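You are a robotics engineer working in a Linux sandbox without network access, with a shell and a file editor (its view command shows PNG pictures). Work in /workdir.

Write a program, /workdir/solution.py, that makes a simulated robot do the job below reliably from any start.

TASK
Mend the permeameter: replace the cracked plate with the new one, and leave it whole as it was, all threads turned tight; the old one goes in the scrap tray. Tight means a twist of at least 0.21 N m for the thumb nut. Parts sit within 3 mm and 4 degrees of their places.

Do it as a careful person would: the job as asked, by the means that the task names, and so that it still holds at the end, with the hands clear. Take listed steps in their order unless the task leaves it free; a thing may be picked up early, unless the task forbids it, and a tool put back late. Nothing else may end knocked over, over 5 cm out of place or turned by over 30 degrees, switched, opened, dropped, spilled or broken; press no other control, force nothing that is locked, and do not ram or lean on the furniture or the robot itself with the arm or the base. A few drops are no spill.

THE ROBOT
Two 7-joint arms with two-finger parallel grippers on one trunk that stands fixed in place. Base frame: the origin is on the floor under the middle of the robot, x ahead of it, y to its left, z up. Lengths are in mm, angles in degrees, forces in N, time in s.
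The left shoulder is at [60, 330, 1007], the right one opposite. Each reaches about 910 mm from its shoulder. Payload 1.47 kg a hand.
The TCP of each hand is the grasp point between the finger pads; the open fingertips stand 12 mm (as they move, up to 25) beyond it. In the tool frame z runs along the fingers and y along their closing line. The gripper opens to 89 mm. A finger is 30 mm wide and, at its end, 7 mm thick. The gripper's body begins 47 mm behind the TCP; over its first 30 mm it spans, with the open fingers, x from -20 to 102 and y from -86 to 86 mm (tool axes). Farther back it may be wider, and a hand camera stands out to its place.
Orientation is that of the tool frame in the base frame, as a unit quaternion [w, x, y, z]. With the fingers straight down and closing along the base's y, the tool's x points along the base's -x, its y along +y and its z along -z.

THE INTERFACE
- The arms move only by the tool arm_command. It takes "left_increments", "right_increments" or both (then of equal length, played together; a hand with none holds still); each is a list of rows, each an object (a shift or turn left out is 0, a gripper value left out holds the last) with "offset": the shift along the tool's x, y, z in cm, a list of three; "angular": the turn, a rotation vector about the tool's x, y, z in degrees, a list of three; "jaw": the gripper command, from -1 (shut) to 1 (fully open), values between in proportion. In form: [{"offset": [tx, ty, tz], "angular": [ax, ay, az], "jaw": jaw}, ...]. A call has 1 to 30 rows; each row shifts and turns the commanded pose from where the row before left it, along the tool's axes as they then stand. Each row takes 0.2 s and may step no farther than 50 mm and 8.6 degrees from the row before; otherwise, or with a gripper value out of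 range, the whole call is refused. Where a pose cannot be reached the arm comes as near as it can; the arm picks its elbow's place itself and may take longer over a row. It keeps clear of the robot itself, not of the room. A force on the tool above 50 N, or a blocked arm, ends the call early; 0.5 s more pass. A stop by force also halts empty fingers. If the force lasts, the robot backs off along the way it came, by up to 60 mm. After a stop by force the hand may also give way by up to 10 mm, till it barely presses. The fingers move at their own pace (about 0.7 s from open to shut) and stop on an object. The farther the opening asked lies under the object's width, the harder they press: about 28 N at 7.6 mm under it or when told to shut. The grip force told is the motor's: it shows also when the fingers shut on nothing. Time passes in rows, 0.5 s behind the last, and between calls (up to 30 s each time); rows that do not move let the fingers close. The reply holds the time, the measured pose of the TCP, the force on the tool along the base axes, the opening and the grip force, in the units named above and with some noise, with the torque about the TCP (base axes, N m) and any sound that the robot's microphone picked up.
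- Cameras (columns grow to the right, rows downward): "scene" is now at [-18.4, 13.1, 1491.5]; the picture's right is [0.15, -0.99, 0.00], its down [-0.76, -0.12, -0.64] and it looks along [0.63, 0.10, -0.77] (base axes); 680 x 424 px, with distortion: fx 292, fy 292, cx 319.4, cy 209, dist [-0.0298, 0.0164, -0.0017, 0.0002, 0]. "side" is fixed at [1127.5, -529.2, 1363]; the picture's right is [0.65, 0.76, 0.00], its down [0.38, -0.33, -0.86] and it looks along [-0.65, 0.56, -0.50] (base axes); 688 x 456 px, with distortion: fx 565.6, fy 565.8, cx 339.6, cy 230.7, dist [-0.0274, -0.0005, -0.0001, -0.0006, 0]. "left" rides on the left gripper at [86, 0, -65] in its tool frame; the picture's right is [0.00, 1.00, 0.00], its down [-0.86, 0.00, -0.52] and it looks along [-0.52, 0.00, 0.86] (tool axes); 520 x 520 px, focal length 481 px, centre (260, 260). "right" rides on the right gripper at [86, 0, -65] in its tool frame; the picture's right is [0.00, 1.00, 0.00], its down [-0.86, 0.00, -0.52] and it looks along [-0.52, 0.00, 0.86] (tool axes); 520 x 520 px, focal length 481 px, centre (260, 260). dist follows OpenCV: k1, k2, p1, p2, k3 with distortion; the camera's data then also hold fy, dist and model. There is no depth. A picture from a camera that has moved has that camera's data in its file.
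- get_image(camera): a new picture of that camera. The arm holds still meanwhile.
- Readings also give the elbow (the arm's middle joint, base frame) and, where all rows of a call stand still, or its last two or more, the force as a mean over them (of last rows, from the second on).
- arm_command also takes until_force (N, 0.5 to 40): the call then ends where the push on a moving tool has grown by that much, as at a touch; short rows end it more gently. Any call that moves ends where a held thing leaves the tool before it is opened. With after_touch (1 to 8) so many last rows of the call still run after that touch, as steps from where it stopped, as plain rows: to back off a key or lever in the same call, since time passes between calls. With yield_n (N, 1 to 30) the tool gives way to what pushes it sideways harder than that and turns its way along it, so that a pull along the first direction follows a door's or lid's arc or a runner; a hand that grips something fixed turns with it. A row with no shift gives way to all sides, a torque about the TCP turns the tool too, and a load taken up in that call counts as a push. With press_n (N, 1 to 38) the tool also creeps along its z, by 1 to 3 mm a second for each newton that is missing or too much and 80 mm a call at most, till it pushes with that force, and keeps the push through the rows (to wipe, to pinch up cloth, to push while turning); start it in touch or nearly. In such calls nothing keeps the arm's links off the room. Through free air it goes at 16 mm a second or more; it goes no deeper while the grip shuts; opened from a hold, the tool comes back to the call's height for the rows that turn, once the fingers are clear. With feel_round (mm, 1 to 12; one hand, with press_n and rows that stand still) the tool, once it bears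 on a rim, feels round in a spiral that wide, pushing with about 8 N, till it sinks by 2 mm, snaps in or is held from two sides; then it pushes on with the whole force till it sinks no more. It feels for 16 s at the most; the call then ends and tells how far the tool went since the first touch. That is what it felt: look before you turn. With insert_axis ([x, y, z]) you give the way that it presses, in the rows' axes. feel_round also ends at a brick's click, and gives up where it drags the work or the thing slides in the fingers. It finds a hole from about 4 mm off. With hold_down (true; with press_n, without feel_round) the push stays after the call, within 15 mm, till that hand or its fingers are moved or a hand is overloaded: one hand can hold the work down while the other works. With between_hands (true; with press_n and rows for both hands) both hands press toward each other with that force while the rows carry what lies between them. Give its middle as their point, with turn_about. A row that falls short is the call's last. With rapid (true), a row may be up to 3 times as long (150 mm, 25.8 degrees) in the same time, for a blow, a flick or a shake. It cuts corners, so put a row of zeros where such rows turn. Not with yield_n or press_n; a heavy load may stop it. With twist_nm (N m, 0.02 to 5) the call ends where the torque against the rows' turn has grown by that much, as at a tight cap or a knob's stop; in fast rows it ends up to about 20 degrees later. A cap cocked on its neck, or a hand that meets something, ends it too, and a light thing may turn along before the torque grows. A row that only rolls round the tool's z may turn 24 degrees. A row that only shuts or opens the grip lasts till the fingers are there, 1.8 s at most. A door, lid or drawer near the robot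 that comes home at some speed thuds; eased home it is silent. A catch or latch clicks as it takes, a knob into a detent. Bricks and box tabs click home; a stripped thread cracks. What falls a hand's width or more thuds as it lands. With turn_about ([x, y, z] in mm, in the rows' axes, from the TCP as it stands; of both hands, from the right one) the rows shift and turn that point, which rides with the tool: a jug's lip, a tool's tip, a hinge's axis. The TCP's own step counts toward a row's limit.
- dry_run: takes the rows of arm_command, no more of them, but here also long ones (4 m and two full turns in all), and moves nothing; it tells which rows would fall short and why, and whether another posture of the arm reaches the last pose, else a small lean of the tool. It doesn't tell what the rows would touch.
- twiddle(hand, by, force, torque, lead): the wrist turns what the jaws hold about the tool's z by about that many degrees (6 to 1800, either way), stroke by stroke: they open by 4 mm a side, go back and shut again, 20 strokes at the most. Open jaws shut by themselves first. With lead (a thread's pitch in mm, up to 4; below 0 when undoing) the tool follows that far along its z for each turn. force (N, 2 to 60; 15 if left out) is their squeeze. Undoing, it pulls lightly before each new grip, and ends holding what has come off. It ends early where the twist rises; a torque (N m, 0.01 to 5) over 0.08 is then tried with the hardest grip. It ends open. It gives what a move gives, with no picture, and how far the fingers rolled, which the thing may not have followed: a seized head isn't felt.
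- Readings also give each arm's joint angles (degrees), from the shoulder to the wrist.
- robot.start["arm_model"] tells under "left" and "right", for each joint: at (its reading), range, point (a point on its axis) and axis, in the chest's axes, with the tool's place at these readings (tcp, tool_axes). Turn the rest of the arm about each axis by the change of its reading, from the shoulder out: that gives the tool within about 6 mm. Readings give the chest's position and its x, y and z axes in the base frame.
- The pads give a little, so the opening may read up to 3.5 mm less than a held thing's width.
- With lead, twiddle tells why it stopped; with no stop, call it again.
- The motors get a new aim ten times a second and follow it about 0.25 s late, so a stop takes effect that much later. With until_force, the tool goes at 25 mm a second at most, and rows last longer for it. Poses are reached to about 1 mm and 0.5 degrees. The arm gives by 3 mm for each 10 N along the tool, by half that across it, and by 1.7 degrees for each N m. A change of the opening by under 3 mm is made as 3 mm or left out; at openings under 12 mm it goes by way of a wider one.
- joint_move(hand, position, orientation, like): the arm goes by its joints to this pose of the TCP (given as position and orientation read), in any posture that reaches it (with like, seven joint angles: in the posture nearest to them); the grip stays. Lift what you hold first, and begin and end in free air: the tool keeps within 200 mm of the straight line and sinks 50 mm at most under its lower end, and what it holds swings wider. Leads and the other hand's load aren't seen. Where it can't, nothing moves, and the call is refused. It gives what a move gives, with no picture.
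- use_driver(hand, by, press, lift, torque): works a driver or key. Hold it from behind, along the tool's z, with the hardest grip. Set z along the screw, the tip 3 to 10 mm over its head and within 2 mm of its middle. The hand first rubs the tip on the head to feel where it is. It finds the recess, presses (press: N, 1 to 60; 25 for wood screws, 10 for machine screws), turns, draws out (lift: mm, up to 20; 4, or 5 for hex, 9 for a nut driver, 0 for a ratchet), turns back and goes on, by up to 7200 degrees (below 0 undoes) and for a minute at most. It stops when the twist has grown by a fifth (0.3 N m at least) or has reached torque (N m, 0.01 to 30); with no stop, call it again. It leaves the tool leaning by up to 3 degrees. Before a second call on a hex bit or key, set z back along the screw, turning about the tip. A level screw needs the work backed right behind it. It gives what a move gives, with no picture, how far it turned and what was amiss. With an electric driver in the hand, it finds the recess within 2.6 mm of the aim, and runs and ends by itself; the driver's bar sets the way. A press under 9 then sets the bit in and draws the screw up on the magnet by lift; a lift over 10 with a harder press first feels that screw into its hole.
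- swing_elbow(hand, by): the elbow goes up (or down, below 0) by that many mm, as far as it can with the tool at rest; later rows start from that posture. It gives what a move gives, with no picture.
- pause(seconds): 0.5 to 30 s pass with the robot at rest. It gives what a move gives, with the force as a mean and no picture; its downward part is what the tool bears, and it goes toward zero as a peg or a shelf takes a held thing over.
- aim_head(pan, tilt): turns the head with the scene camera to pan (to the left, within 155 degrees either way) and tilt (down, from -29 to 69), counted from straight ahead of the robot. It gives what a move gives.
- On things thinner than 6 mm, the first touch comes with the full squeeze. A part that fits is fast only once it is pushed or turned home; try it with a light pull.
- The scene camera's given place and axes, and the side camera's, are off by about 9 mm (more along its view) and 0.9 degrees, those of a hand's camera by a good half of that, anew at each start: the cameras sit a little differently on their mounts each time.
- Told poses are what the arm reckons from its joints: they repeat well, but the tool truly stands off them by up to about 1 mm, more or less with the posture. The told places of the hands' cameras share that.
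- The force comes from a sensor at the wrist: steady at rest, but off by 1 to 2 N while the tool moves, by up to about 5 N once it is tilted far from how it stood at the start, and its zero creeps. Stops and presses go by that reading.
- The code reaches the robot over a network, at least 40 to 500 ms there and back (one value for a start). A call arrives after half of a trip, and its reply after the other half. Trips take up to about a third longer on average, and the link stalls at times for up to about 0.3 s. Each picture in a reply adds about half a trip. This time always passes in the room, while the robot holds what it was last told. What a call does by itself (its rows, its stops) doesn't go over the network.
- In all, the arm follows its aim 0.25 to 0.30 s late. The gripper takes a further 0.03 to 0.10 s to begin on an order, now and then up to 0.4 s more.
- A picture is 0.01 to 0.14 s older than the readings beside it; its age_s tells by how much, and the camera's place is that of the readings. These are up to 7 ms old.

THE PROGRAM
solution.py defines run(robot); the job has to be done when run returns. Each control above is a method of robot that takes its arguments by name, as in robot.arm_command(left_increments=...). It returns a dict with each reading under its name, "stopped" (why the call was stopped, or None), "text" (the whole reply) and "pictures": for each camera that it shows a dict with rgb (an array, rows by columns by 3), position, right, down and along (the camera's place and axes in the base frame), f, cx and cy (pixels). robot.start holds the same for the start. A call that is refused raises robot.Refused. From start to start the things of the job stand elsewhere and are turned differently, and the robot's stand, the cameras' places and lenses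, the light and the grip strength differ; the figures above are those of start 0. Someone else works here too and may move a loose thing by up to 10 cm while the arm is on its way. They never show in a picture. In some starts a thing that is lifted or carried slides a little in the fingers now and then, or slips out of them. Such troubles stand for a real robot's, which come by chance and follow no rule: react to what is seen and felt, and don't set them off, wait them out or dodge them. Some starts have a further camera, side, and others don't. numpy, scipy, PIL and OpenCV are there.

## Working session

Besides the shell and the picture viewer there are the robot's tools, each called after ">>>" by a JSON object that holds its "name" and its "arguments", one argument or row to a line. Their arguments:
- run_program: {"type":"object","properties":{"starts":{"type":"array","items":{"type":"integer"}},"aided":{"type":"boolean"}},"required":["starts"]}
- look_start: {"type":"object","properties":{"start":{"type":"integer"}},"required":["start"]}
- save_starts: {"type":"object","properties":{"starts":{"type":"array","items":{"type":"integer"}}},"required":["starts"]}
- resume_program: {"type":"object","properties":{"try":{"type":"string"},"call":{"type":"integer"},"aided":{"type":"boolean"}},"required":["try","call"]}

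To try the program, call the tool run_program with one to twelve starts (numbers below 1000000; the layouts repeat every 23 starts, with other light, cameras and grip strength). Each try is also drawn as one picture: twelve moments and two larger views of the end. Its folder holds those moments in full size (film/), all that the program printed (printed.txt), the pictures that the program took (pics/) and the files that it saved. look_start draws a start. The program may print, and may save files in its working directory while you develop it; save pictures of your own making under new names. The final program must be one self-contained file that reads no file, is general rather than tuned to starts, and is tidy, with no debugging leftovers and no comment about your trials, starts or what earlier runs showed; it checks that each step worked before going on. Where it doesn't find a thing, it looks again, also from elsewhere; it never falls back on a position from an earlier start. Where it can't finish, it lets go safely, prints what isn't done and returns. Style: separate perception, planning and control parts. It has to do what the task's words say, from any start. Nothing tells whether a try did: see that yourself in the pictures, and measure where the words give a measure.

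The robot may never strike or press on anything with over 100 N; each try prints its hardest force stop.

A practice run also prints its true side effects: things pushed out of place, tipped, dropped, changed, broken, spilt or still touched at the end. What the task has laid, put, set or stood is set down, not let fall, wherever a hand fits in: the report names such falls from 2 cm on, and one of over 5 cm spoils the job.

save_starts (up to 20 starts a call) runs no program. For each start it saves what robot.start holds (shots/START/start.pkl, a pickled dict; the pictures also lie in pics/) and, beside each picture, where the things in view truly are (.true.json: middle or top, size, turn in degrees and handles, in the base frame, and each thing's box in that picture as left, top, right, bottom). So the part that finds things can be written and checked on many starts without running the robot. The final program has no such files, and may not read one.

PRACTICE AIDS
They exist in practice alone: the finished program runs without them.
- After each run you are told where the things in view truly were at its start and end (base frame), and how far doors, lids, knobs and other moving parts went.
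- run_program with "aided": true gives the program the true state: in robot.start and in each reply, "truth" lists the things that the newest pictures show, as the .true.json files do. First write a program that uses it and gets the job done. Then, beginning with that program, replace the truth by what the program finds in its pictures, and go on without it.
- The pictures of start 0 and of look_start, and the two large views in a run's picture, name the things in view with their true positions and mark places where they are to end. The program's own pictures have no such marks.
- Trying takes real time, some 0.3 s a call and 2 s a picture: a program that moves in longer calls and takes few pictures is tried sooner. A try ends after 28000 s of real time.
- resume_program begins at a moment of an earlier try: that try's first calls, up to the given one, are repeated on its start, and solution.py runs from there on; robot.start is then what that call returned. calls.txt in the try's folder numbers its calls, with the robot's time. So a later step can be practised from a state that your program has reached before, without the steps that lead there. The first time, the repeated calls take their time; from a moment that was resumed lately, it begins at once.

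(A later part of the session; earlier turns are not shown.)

```bash
cd /workdir; cat src/p3_see.py
```

```text
# ======================================================================
# PERCEPTION
# ======================================================================

SEARCH_REACH = 130.0


def finger_boxes(opening):
    return [Prism(rectangle(34, 46, 0, sign * (opening / 2 + 22.5)), -50, fingertip(opening) + 1.5, "") for sign in (1, -1)]


def hidden(eye, points, prisms):
    """Which of the points the prisms hide from the eye; all in the prisms' frame."""
    rays = points - eye
    ends = 1 - 0.8 / np.linalg.norm(rays, axis=1)
    out = np.zeros(len(points), bool)
    for prism in prisms:
        if prism.high <= prism.low:
            continue
        normals, offsets = prism.faces
        rate = rays @ normals.T
        cut = (offsets - 0.3 - normals @ eye) / np.where(np.abs(rate) < 1e-9, 1e-9, rate)
        enter = np.where(rate < 0, cut, 0).max(1)
        leave = np.where(rate >= 0, cut, np.inf).min(1)
        out |= enter < np.minimum(leave, ends)
    return out


class Picture:
    """A picture with its camera. `screens` are (pose, prisms) known to stand in the view."""

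    def __init__(self, data, tcp=None, opening=None, mount=np.eye(4)):
        axes = Rotation.from_matrix(np.column_stack([data["right"], data["down"], data["along"]])).as_matrix()
        self.told, self.screens = pose(data["position"], axes), []
        if tcp is not None:
            self.tool = pose(tcp, axes @ CAMERA[:3, :3].T)
            self.told, self.screens = self.tool @ CAMERA, [(self.tool, finger_boxes(opening))]
        self.camera = self.told @ mount
        self.focal = np.array([data["f"], data.get("fy", data["f"])])
        self.centre = np.array([data["cx"], data["cy"]])
        self.distortion = np.array(data.get("dist", np.zeros(5)), float)
        self.rgb = cv2.GaussianBlur(np.float32(data["rgb"]), (0, 0), 0.7)
        self.tones = self._tones(cv2.GaussianBlur(self.rgb, (0, 0), 0.8))
        self.colours = {}
        self.grain = float(np.median(np.linalg.norm(self.rgb[:, 2:] - self.rgb[:, :-2], axis=2))) / 2

    @staticmethod
    def _tones(rgb):
        """Log brightness, red over green and red over blue, counted from the grey of the bench."""
        log = np.log(rgb + 4)
        tones = np.dstack([log.mean(2), log[..., 0] - log[..., 1], log[..., 0] - log[..., 2]])
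        sample = tones[::3, ::3].reshape(-1, 3)
        grey = sample[np.abs(sample[:, 1:]).max(1) < 0.3]
        if len(grey) < 100:
            grey = sample
        grey = grey[grey[:, 0] > np.percentile(grey[:, 0], 70) - 0.5]
        return tones - np.median(grey, 0)

    def project(self, points):
        local = apply(inverse(self.camera), points)
        x, y = np.moveaxis(local[..., :2] / np.maximum(local[..., 2:], 1.0), -1, 0)
        k1, k2, p1, p2, k3 = self.distortion
        r2 = np.minimum(x * x + y * y, 4.0)
        gain = 1 + r2 * (k1 + r2 * (k2 + r2 * k3))
        bent = np.stack([x * gain + 2 * p1 * x * y + p2 * (r2 + 2 * x * x), y * gain + p1 * (r2 + 2 * y * y) + 2 * p2 * x * y], -1)
        return bent * self.focal + self.centre

    def shows(self, points, margin=3):
        pixels = self.project(points)
        out = np.all((pixels >= margin) & (pixels <= np.array(self.rgb.shape[1::-1]) - 1 - margin), axis=1)
        for place, prisms in self.screens:
            back = inverse(place)
            out[out] = ~hidden(apply(back, self.camera[:3, 3]), apply(back, points[out]), prisms)
        return out

    @staticmethod
    def sample(layer, pixels):
        return cv2.remap(layer, np.float32(pixels), None, cv2.INTER_LINEAR, borderMode=cv2.BORDER_REPLICATE)

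    def colour(self, name):
        """How much each pixel looks like the named colour, from 0 to 1."""
        if name in self.colours:
            return self.colours[name]
        light, red, warm = np.moveaxis(self.tones, -1, 0)

        def above(value, limit, width):
            return np.clip((value - limit) / width + 0.5, 0, 1)

        self.colours[name] = np.float32({
            "blue": lambda: above(-warm, 0.5, 0.3),
            "red": lambda: above(red, 0.62, 0.2),
            "brown": lambda: above(warm, 0.33, 0.15) * above(-red, -0.55, 0.1),
            "black": lambda: above(-light, 0.55, 0.3) * above(-np.abs(warm), -0.3, 0.15),
            "white": lambda: above(light, 0.1, 0.25) * above(warm, 0.07, 0.08) * above(-warm, -0.32, 0.1),
            "pale": lambda: above(light, -0.6, 0.3) * above(-np.abs(warm - 0.17), -0.18, 0.1),
        }[name]())
        return self.colours[name]


def along_outline(outline, spacing):
    """Points along a closed outline with their unit tangents."""
    sides = np.roll(outline, -1, 0) - outline
    lengths = np.linalg.norm(sides, axis=1)
    counts = np.maximum(1, np.round(lengths / spacing)).astype(int)
    index = np.repeat(np.arange(len(outline)), counts)
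    share = np.concatenate([(np.arange(n) + 0.5) / n for n in counts])
    return outline[index] + share[:, None] * sides[index], (sides / lengths[:, None])[index]


def visible_edges(picture, shape, place, rough=False):
    """Points and tangents, in the part's frame, of the edges that the picture should show.

    If `rough`, only the outline of what has the part's colour.
    """
    eye = apply(inverse(place), picture.camera[:3, 3])
    pixel = np.linalg.norm(eye - shape.level * UP) / picture.focal[0]
    points, tangents = [np.zeros((0, 3))], [np.zeros((0, 3))]
    for prism in shape.prisms:
        wanted = prism.edges if not rough else "fsb" if "c" in prism.edges else ""
        flat, along = along_outline(prism.outline, 6 * pixel)
        scale = (prism.high - prism.low) / (pixel * np.linalg.norm(eye - prism.high * UP))
        wall = scale * np.sum((eye[:2] - flat) * along[:, ::-1] * [1, -1], 1)
        for name, level, keep in (("t", prism.high, (wall <= 0.5) | (wall > 4)), ("f", prism.high, wall <= 0.5), ("b", prism.low, wall > 0.5)):
            if name in wanted:
                points.append(np.column_stack([flat[keep], np.full(keep.sum(), level)]))
                tangents.append(np.column_stack([along[keep], np.zeros(keep.sum())]))
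        middle = prism.outline.mean(0) - eye[:2]
        angle = wrap(np.degrees(np.arctan2(*(prism.outline - eye[:2]).T[::-1])) - bearing(middle))
        count = int(scale * np.linalg.norm(middle) / 6)
        if "s" in wanted and count and np.ptp(angle) < 150:
            levels = prism.low + (np.arange(count) + 0.5) / count * (prism.high - prism.low)
            for corner, sign in ((angle.argmin(), 1), (angle.argmax(), -1)):
                points.append(np.column_stack([np.tile(prism.outline[corner], (count, 1)), levels]))
                tangents.append(np.tile(sign * UP, (count, 1)))
    points, tangents = np.vstack(points), np.vstack(tangents)
    keep = picture.shows(apply(place, points)) & ~hidden(eye, points, shape.prisms)
    return points[keep], tangents[keep]


def edge_offsets(picture, pixels, normals, window, colour=None):
    """Along each outward normal: the way to the likeliest edge within about `window` pixels, and its weight.

    With a colour, only a place where that colour ends counts as an edge.
    """
    steps = np.arange(-np.ceil(2 * window) - 2, np.ceil(2 * window) + 3)
    line = pixels[:, None] + steps[:, None] * normals[:, None]
    across = (normals[:, ::-1] * [1, -1])[:, None]
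    layer = picture.colour(colour) if colour else picture.rgb
    profile = np.mean([picture.sample(layer, line + k * across) for k in (-1.2, 0, 1.2)], 0)
    drop = (profile[:, :-2] - profile[:, 2:]) / 2
    slope, floor = (drop, 0.05) if colour else (np.linalg.norm(drop, axis=2), 1.0 + 1.5 * picture.grain)
    before, peak, after, steps = slope[:, :-2], slope[:, 1:-1], slope[:, 2:], steps[2:-2]
    merit = (peak >= before) * (peak > after) * np.sqrt(np.maximum(peak - floor, 0)) * np.exp(-0.5 * (steps / window) ** 2)
    best = np.arange(len(pixels)), merit.argmax(1)
    bend = np.minimum(before[best] - 2 * peak[best] + after[best], -1e-6)
    offset = steps[best[1]] + np.clip(0.5 * (before[best] - after[best]) / bend, -0.5, 0.5)
    return offset, (merit[best] > 0) * np.clip((peak[best] - floor) / (2 * floor), 0, 1)


def twist(vector):
    return pose(vector[:3], rot(vector[3:]))


@dataclass
class Fit:
    place: np.ndarray
    mount: np.ndarray
    support: float      # the share of the model's edges that were found where they should be
    edges: int


def fit_edges(pictures, shape, guess, spread, mount_spread=np.zeros(6), rough=False):
    """Shift the part (and, if allowed, the camera on its mount) till its edges lie on those of the pictures.

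    The spreads say how far each of x, y, z and the three turns may be off, in the part's or camera's axes.
    A rough guess is first drawn to the outline of the part's colour.
    """
    prior = 1 / np.maximum(np.r_[spread, mount_spread], 1e-4) ** 2
    state, found, total = np.zeros(12), 0, 0
    mount = inverse(pictures[0].told) @ pictures[0].camera
    rounds = [(w, shape.colour) for w in (20, 14, 10, 6, 4)] if rough else [(6, None), (4, None)]
    for window, colour in rounds + [(w, None) for w in (3, 2.5, 2, 1.5, 1.2, 1.2)]:
        normal, pull = np.diag(prior), -prior * state
        place, found, total = guess @ twist(state[:6]), 0, 0
        for picture in pictures:
            picture.camera = picture.told @ mount @ twist(state[6:])
            points, tangents = visible_edges(picture, shape, place, bool(colour))
            if not len(points):
                continue
            world = apply(place, points)
            pixels = picture.project(world)
            normals = (picture.project(apply(place, points + 0.1 * tangents)) - pixels)[:, ::-1] * [-1, 1]
            normals /= np.maximum(np.linalg.norm(normals, axis=1, keepdims=True), 1e-9)
            offset, weight = edge_offsets(picture, pixels, normals, window, colour)
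            found, total = found + np.sum((weight > 0) * (np.abs(offset) < 1.5)), total + len(points)
            local = apply(inverse(picture.camera), world)
            by_camera = np.column_stack([normals, -np.sum(normals * local[:, :2], 1) / local[:, 2]]) * picture.focal[0] / local[:, 2:]
            by_part = by_camera @ picture.camera[:3, :3].T @ place[:3, :3]
            slopes = np.hstack([by_part, np.radians(np.cross(points, by_part)), -by_camera, -np.radians(np.cross(local, by_camera))])
            weight = weight / (1 + (offset / (0.7 * window)) ** 2) / (16 if colour else 4)
            normal, pull = normal + slopes.T @ (weight[:, None] * slopes), pull + slopes.T @ (weight * offset)
        state += np.linalg.solve(normal, pull)
    return Fit(guess @ twist(state[:6]), mount @ twist(state[6:]), found / max(total, 1), total)


def level_grid(middle, reach, step, z):
    """Points of a level square, indexed [y, x]."""
    offsets = np.arange(-reach, reach + step / 2, step)
    x, y = np.meshgrid(middle[0] + offsets, middle[1] + offsets)
    return np.dstack([x, y, np.full_like(x, z)])


def stamp(outline, yaw, step, grow=0.0):
    """A turned outline, grown by a margin, as a mask on a grid."""
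    half = int((np.linalg.norm(outline, axis=1).max() + 14) / step) + 1
    corners = outline @ rot(yaw * UP)[:2, :2].T / step + half
    mask = cv2.fillPoly(np.zeros((2 * half + 1,) * 2, np.uint8), [np.int32(np.round(corners * 16))], 1, shift=4)
    return ndimage.distance_transform_edt(mask == 0) * step <= grow


def blobs(picture, shape, floor, middle, reach, count=3):
    """The likeliest places of a part standing at height `floor`, by the colour and outline of its face."""
    step = max(2.0, reach / 100)
    grid = level_grid(middle, reach + 80, step, floor + shape.level)
    seen = np.float32(picture.shows(grid.reshape(-1, 3)).reshape(grid.shape[:2]))
    colour = picture.sample(picture.colour(shape.colour), picture.project(grid)) * seen

    def mean_over(mask):
        kernel = np.float32(mask) / mask.sum()
        share = cv2.filter2D(seen, -1, kernel, borderType=cv2.BORDER_CONSTANT)
        return cv2.filter2D(colour, -1, kernel, borderType=cv2.BORDER_CONSTANT) / np.maximum(share, 0.2), share

    yaws = np.arange(0, 180, 7.5) if shape.period == 180 else [0.0]
    scores = []
    for yaw in yaws:
        inside, share = mean_over(stamp(shape.face, yaw, step))
        around, _ = mean_over(stamp(shape.face, yaw, step, 12) & ~stamp(shape.face, yaw, step, 2))
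        scores.append((inside - around) * np.clip(share / 0.7, 0, 1))
    best, turn = np.max(scores, 0), np.argmax(scores, 0)
    best[np.linalg.norm(grid[..., :2] - middle[:2], axis=2) > reach] = 0
    found = []
    while len(found) < count and best.max() > 0.25:
        cell = np.unravel_index(best.argmax(), best.shape)
        found.append((float(best[cell]), upright(grid[cell] - shape.level * UP, yaws[turn[cell]])))
        best[np.linalg.norm(grid - grid[cell], axis=2) < 1.5 * np.linalg.norm(shape.face, axis=1).min()] = 0
    return found


def purity(picture, shape, place):
    """How much of the part's visible face has the part's colour; white may lie in the hand's shade."""
    flat = np.vstack([along_outline(shape.face, 4.0)[0] * scale for scale in (0.5, 0.65, 0.8)])
    points = np.column_stack([flat, np.full(len(flat), shape.level)])
    eye = apply(inverse(place), picture.camera[:3, 3])
    points = apply(place, points[picture.shows(apply(place, points)) & ~hidden(eye, points, shape.prisms)])
    if len(points) < 8:
        return 0.0
    colour = picture.colour("pale" if shape.colour == "white" else shape.colour)
    return float(picture.sample(colour, picture.project(points)[None]).mean())


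def best_fit(picture, shape, guesses, spread, rough=False):
    """The best of the fits from several guesses, or None if none has both the edges and the colour."""
    if shape is NUT:
        guesses = [guess @ upright((0, 0, 0), turn) for guess in guesses for turn in (0, 17, 34)]
    fits = [fit_edges([picture], shape, guess, spread, rough=rough) for guess in guesses]
    fits = [fit for fit in fits if fit.edges >= 30 and fit.support > 0.62 and purity(picture, shape, fit.place) > 0.55]
    return max(fits, key=lambda fit: fit.support, default=None)


def find(picture, shape, expected, reach, depth=0.3):
    """Where an upright part stands, within `reach` of where it is expected; None if it is not seen.

    `depth` is how far its height may seem to be off.
    """
    spread = [6, 6, depth, 0, 0, 10 if shape.period else 0]
    fit = best_fit(picture, shape, [expected], spread)
    if fit is None or fit.support < 0.85:
        fits = [fit]
        for _, place in blobs(picture, shape, expected[2, 3], expected[:3, 3], reach):
            hidden_turn = shape.period == 180 and len(shape.face) == len(BASE.face)
            turns = np.arange(0, 180, 10) if hidden_turn else [0]
            fits.append(best_fit(picture, shape, [place @ upright((0, 0, 0), turn) for turn in turns], spread, True))
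        fit = max((f for f in fits if f), key=lambda f: f.support - span(f.place[:3, 3], expected[:3, 3]) / 1000, default=None)
    if fit is None:
        return None
    turn = wrap(yaw_of(fit.place) - yaw_of(expected), shape.period) if shape.period else 0.0
    return upright(fit.place[:3, 3], yaw_of(expected) + turn)


def find_whole(picture, shape, expected, reach):
    """As `find`, but only if most of the thing is in the picture."""
    place = find(picture, shape, expected, reach)
    rim = np.column_stack([shape.face, np.full(len(shape.face), shape.level)])
    return place if place is not None and picture.shows(apply(place, rim)).mean() > 0.7 else None


def find_cell(picture, stacks, expected):
    """Where the cell stands, if it is seen with one of these stacks of parts on it."""
    fit = fit_edges([picture], cell_shape(stacks[0]), expected, [3, 3, 0, 0, 0, 3])
    if fit.edges >= 50 and fit.support > 0.75:
        return fit.place
    places = (find(picture, cell_shape(stack), expected, SEARCH_REACH) for stack in stacks)
    return next((place for place in places if place is not None), None)


def find_on_cell(picture, part, seat):
    """The pose of a part that lies on the cell, be it seated or caught higher up; None if it is not there."""
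    spread = [3, 3, 3, 3, 3, 10 if part.shape.period else 0]
    fit = best_fit(picture, part.shape, [seat], spread)
    if fit is None or fit.support < 0.8:
        rises = np.linspace(0, part.entry - part.seat[2], 5)
        fits = [fit, best_fit(picture, part.shape, [shifted(seat, rise * UP) for rise in rises], [8, 8, 4, 8, 8, spread[5]], True)]
        fit = max((f for f in fits if f), key=lambda f: f.support, default=None)
    if fit is not None and abs(fit.place[2, 3] - seat[2, 3]) < 2.5 and tilt_of(fit.place) < 4:
        seated = best_fit(picture, part.shape, [upright([*fit.place[:2, 3], seat[2, 3]], yaw_of(fit.place))], [3, 3, 0, 0, 0, spread[5]])
        if seated is not None and seated.support > fit.support - 0.1:
            fit = seated
    return None if fit is None else fit.place


def find_in_hand(picture, shape, held):
    """A gripped part's pose in the tool's axes, given how it was thought to sit; None if it is not made out.

    The pads leave it free only to slide between them and to tip about their closing line.
    """
    guess, yaw = picture.tool @ held, {HEAD.period: 2, NUT.period: 10}.get(shape.period, 0)
    slides = [(x, 0, z) for x in (0, -4, 4) for z in (0, -3, -6, -9, 3)]
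    best, needed = None, 0.0
    for shifts, tips in ((slides[:1], [0]), (slides, [0]), (slides, [-20, -12, -5, 5, 12, 20])):
        guesses = [guess @ pose(shift, rot([0, tip, 0])) for shift in shifts for tip in tips]
        spread = [3, 1.5, 3, 0, 5 * any(tips), yaw]
        fit = best_fit(picture, shape, guesses, spread)
        if fit is not None and fit.support > needed + 0.1 * any(tips):
            best, needed = fit_edges([picture], shape, fit.place, spread), fit.support
        if needed > 0.82:
            break
    if best is None:
        return None
    change = inverse(guess) @ best.place
    tip = np.degrees(np.arctan2(change[0, 2], change[2, 2]))
    return held @ pose(change[:3, 3], rot([0, tip, 0])) @ upright((0, 0, 0), yaw_of(change) if shape is HEAD else 0.0)


def calibrate(pictures, places, shape):
    """The camera's true seat on the hand, and the part's pose, from views all round and what each of them found."""
    rows = [np.hstack([np.eye(3), -picture.told[:3, :3]]) for picture in pictures] + [np.eye(6)[3:] / 20]
    values = [apply(place, shape.level * UP) for place in places] + [np.zeros(3)]
    solution = np.linalg.lstsq(np.vstack(rows), np.concatenate(values), rcond=None)[0]
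    for picture in pictures:
        picture.camera = picture.told @ pose(solution[3:])
    yaw = yaw_of(places[0]) + np.mean([wrap(yaw_of(place) - yaw_of(places[0]), 180) for place in places])
    return fit_edges(pictures, shape, upright(solution[:3] - shape.level * UP, yaw), [4, 4, 4, 0, 0, 3],
                     [4, 4, 6, 0.6, 0.6, 0.6], rough=True)


def plain_votes(picture, grid, start):
    """+1 where the picture shows bare top joined to the cells marked `start`, -1 where it shows anything else."""
    pixels = picture.project(grid)
    seen = picture.shows(grid.reshape(-1, 3)).reshape(grid.shape[:2])
    smooth = cv2.GaussianBlur(picture.tones, (0, 0), max(1.0, picture.focal[0] / 240)) * [1, 3, 3]
    slope = np.sqrt(sum(np.sum(np.gradient(smooth, axis=k) ** 2, 2) for k in (0, 1)))
    slope = picture.sample(cv2.dilate(np.float32(slope), np.ones((3, 3))), pixels)
    tones = picture.sample(np.float32(smooth), pixels)
    if not np.any(seen & start):
        return np.zeros(grid.shape[:2])
    like = np.abs(tones - np.median(tones[seen & start], 0)).max(2) < 0.33
    plain = ndimage.binary_opening(seen & like & (slope < 0.006 + 2.2 * np.median(slope[seen & start])), iterations=2)
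    labels, _ = ndimage.label(plain)
    joined = np.isin(labels, labels[plain & start])
    return np.where(joined, 1.0, -1.0) * ndimage.binary_erosion(seen, iterations=3)
```

```bash
cd /workdir; cat src/p4_plan.py src/p5_control.py
```

```text
# ======================================================================
# PLANNING
# ======================================================================

TRAVEL_HEIGHT = 172.0       # of the TCP over the bench: anything carried then clears the cell
ROLLS = (180, 160, 200, 140, 220, 120, 240, 100, 260, 80, 280, 60, 300)     # at 180 the hand's camera points outward
LEANS = tuple(range(0, 34, 2))
MAP_STEP = 4.0


def azimuth(side, point):
    return bearing(point - SHOULDER[side])


def slack(side, tool):
    """How far the arm is from its full stretch at this pose."""
    axis = tool[:3, 2]
    arm = tool[:3, 3] - WRIST_BACK * axis - SHOULDER[side]
    along = arm @ axis
    return ARM_LENGTH - np.hypot(along, np.linalg.norm(arm - along * axis) - WRIST_ASIDE)


def in_reach(side, tool, pivot):
    """The pose, leaned outward about a point by as much as the arm needs to reach it."""
    for _ in range(40):
        if slack(side, tool) < 5:
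            tool = turned_about(tool, pivot, lean_toward(azimuth(side, pivot), 1.0))
    return tool


def aloft(side, tool, level):
    """The pose, raised to travel over a bench at this level."""
    tool = at_height(tool, max(level + TRAVEL_HEIGHT, tool[2, 3]))
    return in_reach(side, tool, tool[:3, 3])


def view_pose(side, target, level, distance, roll, pitch=0.0, aside=0.0):
    """A pose from which the hand's camera looks at a point, or a little aside of it; None if there is none."""
    yaw = azimuth(side, target) + roll
    turn = tool_pose((0, 0, 0), yaw, lean_toward(yaw, pitch))
    for away in np.arange(distance, distance + 130, 10):
        tool = in_reach(side, shifted(turn, target - apply(turn @ CAMERA, [aside, 0, away])), target)
        if tool[2, 3] > level + TRAVEL_HEIGHT - 10:
            return tool if slack(side, tool) >= 5 and tilt_of(tool) < 36 else None
    return None


def views_all_round(side, target, level, backward):
    views = [(50, 220, 0, 30), (115, 190, 12, -30), (180, 230, -8, 0), (245, 190, 12, 30), (310, 220, -8, -30)]
    tools = [view_pose(side, target, level, distance, roll, pitch, aside) for roll, distance, pitch, aside in views]
    return [tool for tool in tools[::-1 if backward else 1] if tool is not None]


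def nominal_hold(part, lean=0.0):
    """The part's pose in the tool's axes, when gripped with the fingers leaning about their closing line."""
    tool, tip = tool_pose((0, 0, 0), 0.0, lean_toward(180, lean)), fingertip(part.width)
    pinch, lowest = apply(tool, [[-min(0.4 * lean, 8), 0, tip], [-15, 0, tip]])
    return inverse(shifted(tool, [-pinch[0], 0, part.tips - lowest[2]]))


def tipped(held, lean):
    """The hold with which a plate is leaned further than it was gripped, its lower edge on the floor."""
    return held @ inverse(turned_about(np.eye(4), [27, 0, 0], lean_toward(180, lean)))


def tool_for(side, held, point, roll):
    """The tool's pose when the part that it holds stands at a point."""
    return upright(point, azimuth(side, point) + roll) @ inverse(held)


def rolls_along(side, place):
    """The rolls at which the pads are parallel to a thing's long side, the easiest first."""
    roll = (yaw_of(place) - azimuth(side, place[:3, 3])) % 180
    return sorted((r for r in (roll, roll + 180) if 40 <= r <= 320), key=lambda r: abs(r - 180))


def lean_needed(side, part, point):
    fits = (lean for lean in LEANS if slack(side, tool_for(side, nominal_hold(part, lean), point, 180)) >= 7)
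    return next(fits, np.inf)


def nut_slack(side, cell):
    """The arm's slack where it has to lift the farther nut straight off its post."""
    return min(slack(side, tool_pose(apply(cell, [x, 0, POST_TOP + 35]), 0.0)) for x in (-POST_X, POST_X))


def drawn_near(side, cell):
    """The place to which the cell has to be slid for this arm to work on it."""
    while nut_slack(side, cell) < 20:
        cell = shifted(cell, -direction(azimuth(side, cell[:3, 3])))
    return cell


def gaps(points, solids):
    """How far each point is from the solids, given as (pose, prisms), or from the room below them."""
    least = np.full(len(points), np.inf)
    for place, prisms in solids:
        local = apply(inverse(place), points)
        for normals, offsets in (prism.faces for prism in prisms):
            least = np.minimum(least, (local @ normals[:-1].T - offsets[:-1]).max(1))
    return least


class Bench:
    """What is known of the bench and of the things on it."""

    def __init__(self):
        self.nuts = [Part("thumb nut", NUT, 31, 3.0, (x, 0, 93), POST_TOP) for x in (POST_X, -POST_X)]
        self.head = Part("head", HEAD, 32, 12.5, (0, 0, 71), POST_TOP)
        self.ring = Part("soil ring", RING, 54, 16.0, (0, 0, 31), PIN_TOP)
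        self.old_plate = Part("cracked plate", OLD_PLATE, 54, 0.5, (0, 0, GASKET_TOP), PIN_TOP)
        self.new_plate = Part("new plate", NEW_PLATE, 54, 0.5, (0, 0, GASKET_TOP), PIN_TOP)
        self.tray = Part("scrap tray", TRAY)
        self.stack = [self.old_plate, self.ring, self.head, *self.nuts]     # what is on the base, from the bottom up
        self.loose = [self.new_plate, self.tray]                            # what stands on the bench
        self.cell = Part("cell", cell_shape(self.stack, untouched=True))
        self.level = USUAL_BENCH_HEIGHT
        self.grid = self.room = self.headroom = None

    def seat_of(self, part):
        return self.cell.place @ pose(part.seat)

    def others(self, *but):
        return [(part.place, part.shape.prisms) for part in self.loose if part not in but and part.place is not None]

    def solids(self, *but):
        return [(self.cell.place, CELL_BULK)] + self.others(*but)

    def chart(self, close_ups, overview):
        """Map the bare top, and whatever else stands on it, from pictures taken round the cell."""
        self.grid = level_grid(self.cell.place[:3, 3], 560, MAP_STEP, self.level)
        apart = gaps(self.grid.reshape(-1, 3), self.solids()).reshape(self.grid.shape[:2])
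        start = (apart > 15) & (np.linalg.norm(self.grid - self.cell.place[:3, 3], axis=2) < 110)
        for picture in (*close_ups, overview):
            picture.screens += [(self.cell.place, self.cell.shape.prisms)] + self.others()
        near = sum(plain_votes(picture, self.grid, start) for picture in close_ups)
        votes = near + 0.5 * plain_votes(overview, self.grid, start)
        bare = (votes > 0) & ndimage.binary_dilation(near > 0, iterations=3)
        strange = ndimage.binary_opening((votes < 0) & (apart > 35) & np.maximum.accumulate(bare, axis=1), iterations=7)
        self.room = ndimage.distance_transform_edt(bare) * MAP_STEP
        self.headroom = (ndimage.distance_transform_edt(~strange) - ndimage.distance_transform_edt(strange)) * MAP_STEP

    def read(self, layer, points):
        cells = (points[:, :2] - self.grid[0, 0, :2]) / MAP_STEP
        return ndimage.map_coordinates(layer, cells.T[::-1], order=1)

    def rule_out(self, point):
        self.room = np.minimum(self.room, np.maximum(np.linalg.norm(self.grid - point, axis=2) - 30, 0))

    def clearance(self, tool, part, solids):
        """Room round the open hand. Unknown things are taken to rise steeply; they count against a pose but don't forbid it."""
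        points = apply(tool, hand_points(part.opening))
        unknown = np.min(self.read(self.headroom, points) + 0.5 * (points[:, 2] - self.level))
        return min(gaps(points, solids).min(), max(unknown, 1.0))

    def plan_reach(self, side, part, holds, point, rolls, solids):
        """The first hold and pose in reach with room for the hand, else the roomiest; None if there is none."""
        best, most = None, 0.0
        for held, roll in itertools.product(holds, rolls):
            tool = tool_for(side, held, point, roll)
            room = self.clearance(tool, part, solids) if slack(side, tool) >= 6 else 0.0
            if room >= 8:
                return held, tool
            if room > most:
                best, most = (held, tool), room
        return best

    def plan_grip(self, side, part, leans):
        rolls = rolls_along(side, part.place) if part.shape is HEAD else ROLLS
        return self.plan_reach(side, part, [nominal_hold(part, lean) for lean in leans], part.place[:3, 3], rolls, self.solids(part))

    def plan_scrap(self, side, held):
        point = apply(self.tray.place, TRAY_FLOOR * UP)
        solids = self.solids(self.tray) + [(self.tray.place, TRAY_WALLS)]
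        return self.plan_reach(side, self.old_plate, [tipped(held, lean) for lean in LEANS[:8]], point, ROLLS, solids)

    def plan_cell(self, side, held, point):
        """In the cell the fingers pass between the pins, across the line of the posts."""
        roll = rolls_along(side, self.cell.place)[0]
        return upright(point, azimuth(side, self.cell.place[:3, 3]) + roll) @ inverse(held)

    def plan_parking(self, side, part, held, taker):
        """A pose at which to set a held part down on bare top, where the taker's arm can grip it from straight above."""
        points = self.grid[::2, ::2][self.room[::2, ::2] > 25]
        far = {name: np.linalg.norm(points[:, :2] - shoulder[:2], axis=1) for name, shoulder in SHOULDER.items()}
        shared = np.maximum(*far.values())
        cost = np.linalg.norm(points - self.cell.place[:3, 3], axis=1) + 3 * np.maximum(760 - shared if taker == side else shared - 680, 0)
        solids, rim = self.solids(part), along_outline(part.shape.face, 10.0)[0]
        rim, radius = np.column_stack([rim, np.ones(len(rim))]), np.linalg.norm(rim, axis=1).min()
        holds = [tipped(held, lean) for lean in LEANS[:5]] if part.thin else [held]
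        for apart, margin in ((40, 30), (30, 20), (20, 10)):
            good = (gaps(points, solids) > radius + apart) & (self.read(self.room, points) > radius + margin)
            good &= (far[taker] > 380) & (far[taker] < 700) & (far[side] < 800)
            for hold, point in itertools.product(holds, points[good][np.argsort(cost[good])]):
                for roll in ROLLS[:9]:
                    tool = tool_for(side, hold, point, roll)
                    outline = apply(upright(point, azimuth(side, point) + roll), rim)
                    if (slack(side, tool) >= 12 and self.read(self.room, outline).min() >= margin
                            and gaps(outline, solids).min() >= apart and self.clearance(tool, part, solids) >= apart / 2):
                        return tool, point
        return None
# ======================================================================
# CONTROL
# ======================================================================

TOUCH = 3.5         # N
TIGHT = 0.32        # N m, half as much again as is asked


class Mishap(Exception):
    """A step did not go as it should; it can be tried again."""


class Link:
    """The robot, with its latest readings."""

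    def __init__(self, robot):
        self.robot, self.readings = robot, robot.start

    def call(self, name, **arguments):
        try:
            self.readings = getattr(self.robot, name)(**arguments)
        except self.robot.Refused as refusal:
            raise Mishap(f"the robot refused: {refusal}") from refusal
        return self.readings

    def picture(self, camera):
        return self.robot.get_image(camera=camera)["pictures"][camera]

    def look_from_head(self, pan):
        self.call("aim_head", pan=pan, tilt=48)
        return Picture(self.picture("scene"))


class Hand:
    """One arm with its gripper and camera. `load` is the part in its fingers and `held` that part's pose there."""

    def __init__(self, link, side, bench):
        self.link, self.side, self.bench = link, side, bench
        self.aim, self.resting = self.pose, False
        self.mount, self.calibrated = np.eye(4), False
        self.load, self.held, self.hold_seen = None, None, False

    def read(self, name):
        return np.array(self.link.readings[f"{self.side}_{name}"], float)

    @property
    def pose(self):
        w, x, y, z = self.read("orientation")
        return pose(self.read("position"), Rotation.from_quat([x, y, z, w]).as_matrix())

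    @property
    def roll(self):
        return 180 + self.read("joint angles")[6] * (1 if self.side == "left" else -1)

    @property
    def opening(self):
        return float(self.read("grip_width"))

    def grips(self, part):
        return part.width - 5 < self.opening < part.width + 3 and self.read("gripper_force") > 5

    def play(self, rows, **options):
        """Run the rows; tells why they were stopped, if they were."""
        self.resting = False
        for first in range(0, len(rows), 30):
            batch = rows[first:first + 30]
            reply = self.link.call("arm_command", **{f"{self.side}_increments": batch}, **options)
            short = "out of reach" in reply["text"]
            for row in batch:
                self.aim = self.aim @ pose(10 * np.array(row.get("offset", [0, 0, 0])), rot(row.get("angular", [0, 0, 0])))
            if reply["stopped"] or short or "press_n" in options:
                self.aim = self.pose
            if self.load and not self.grips(self.load):
                lost = self.let_go()
                raise Mishap(f"the {lost.name} slipped out of the fingers")
            if short:
                raise Mishap("a pose was out of reach")
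            if reply["stopped"]:
                return reply["stopped"]
        return None

    def rows_to(self, target, step):
        """A straight way to a pose, turning the way round that keeps the wrist off its limit."""
        start = here = self.aim
        (yaw0, swing0), (yaw1, swing1) = yaw_and_swing(start), yaw_and_swing(target)
        now, then = azimuth(self.side, start[:3, 3]) + self.roll, azimuth(self.side, target[:3, 3])
        yaw0, yaw1 = now + wrap(yaw0 - now), then + (yaw1 - then) % 360
        shift = target[:3, 3] - start[:3, 3]
        if abs(wrap(yaw1 - yaw0)) < 3 and np.linalg.norm(shift[:2]) < 10:
            yaw1 = yaw0 + wrap(yaw1 - yaw0)
        count = int(max(np.linalg.norm(shift) / step, np.hypot(yaw1 - yaw0, np.linalg.norm(swing1 - swing0)) / 8)) + 1
        rows = []
        for t in np.arange(1, count + 1) / count:
            there = tool_pose(start[:3, 3] + t * shift, yaw0 + t * (yaw1 - yaw0), swing0 + t * (swing1 - swing0))
            change, here = inverse(here) @ there, there
            rows.append({"offset": (change[:3, 3] / 10).tolist(), "angular": rotvec(change[:3, :3]).tolist()})
        return rows

    def move(self, target, step=30.0):
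        stopped = self.play(self.rows_to(target, step))
        if stopped:
            raise Mishap(f"the arm was stopped: {stopped}")

    def feel(self, target, step=1.0, force=TOUCH):
        """Move toward a pose; tells whether something was touched on the way."""
        return self.play(self.rows_to(target, step), until_force=force) is not None

    def approach(self, target):
        if self.feel(target, 4.0, TOUCH + 1.5):
            raise Mishap("something is in the hand's way")

    def trim(self, target):
        """Take out most of what the arm has fallen short of a pose."""
        for _ in range(4):
            self.play([{}])
            error = inverse(self.pose) @ target
            shift, turn = error[:3, 3], rotvec(error[:3, :3])
            if np.linalg.norm(shift[:2]) < 0.45 and abs(shift[2]) < 1.0 and np.linalg.norm(turn) < 0.5:
                break
            self.move(self.aim @ pose(0.6 * shift, rot(0.6 * turn)))
        self.aim = target

    def rise(self):
        if self.aim[2, 3] < self.bench.level + TRAVEL_HEIGHT - 12:
            self.move(aloft(self.side, self.aim, self.bench.level), 20.0)

    def hover(self, target):
        self.rise()
        self.move(aloft(self.side, target, self.bench.level))

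    def rest(self):
        """Stand by, up and to the side, out of the other arm's way and of the head's view."""
        if not self.resting:
            point = SHOULDER[self.side] + [270, np.copysign(100, SHOULDER[self.side][1]), 113]
            self.hover(tool_pose(point, azimuth(self.side, point) + np.clip(self.roll, 60, 300)))
            self.resting = True

    def jaws(self, opening):
        self.play([{"jaw": float(np.clip(2 * opening / WIDE_OPEN - 1, -1, 1))}])

    def shut_on(self, part):
        self.jaws(part.width - 15)
        if not self.grips(part):
            raise Mishap(f"the fingers closed to {self.opening:.0f} mm, not on the {part.name}")

    def let_go(self):
        """Open the fingers; the part is then thought to stand where it was held."""
        part, self.load = self.load, None
        place = self.pose @ self.held
        part.place = at_height(upright(place[:3, 3], yaw_of(place)), self.bench.level)
        self.bench.loose.append(part)
        self.jaws(part.opening)
        return part

    def look(self):
        self.play([{}])
        picture = Picture(self.link.picture(self.side), self.pose[:3, 3], self.opening, self.mount)
        if self.load:
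            held = find_in_hand(picture, self.load.shape, self.held)
            self.held, self.hold_seen = (self.held, False) if held is None else (held, True)
            picture.screens.append((picture.tool @ self.held, self.load.shape.prisms))
        return picture

    def touch_down(self, tool, margin):
        """Come down gently on what should be met at this pose; tells how far above it that was."""
        self.approach(shifted(tool, margin * UP))
        if not self.feel(shifted(tool, -margin * UP)):
            raise Mishap("there was nothing to be felt below")
        self.play([{}])
        self.aim = self.pose
        return self.aim[2, 3] - tool[2, 3]

    def grasp(self, part, tool, floor):
        """Grip a part from above. A thin one is gripped at a height felt from the floor beside it."""
        if part.thin:
            low = part.tips - floor + (fingertip(part.width) - fingertip(part.opening)) * abs(tool[2, 2])
            error = self.touch_down(shifted(tool, -low * UP), 5.0)
            if error > 4:
                raise Mishap(f"the fingers came down on something beside the {part.name}")
            tool = shifted(tool, error * UP)
            self.move(tool)
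        else:
            self.approach(tool)
        self.shut_on(part)

    def twiddle(self, seated, raised, by, **options):
        """Turn a nut that stands `raised` over the pose in which it is gripped when seated, till that ends by itself; tells why."""
        for _ in range(6):
            tool = tool_pose(seated[:3, 3] + np.clip(raised, 0, THREAD_TRAVEL) * UP, yaw_and_swing(self.aim)[0])
            self.move(tool)
            self.trim(tool)
            reply = self.link.call("twiddle", hand=self.side, by=by, lead=float(np.copysign(PITCH, by)), **options)
            self.aim = self.pose
            if reply["stopped"]:
                return reply["stopped"]
            raised -= reply["fingers rolled"] / 360 * PITCH
        return ""
```

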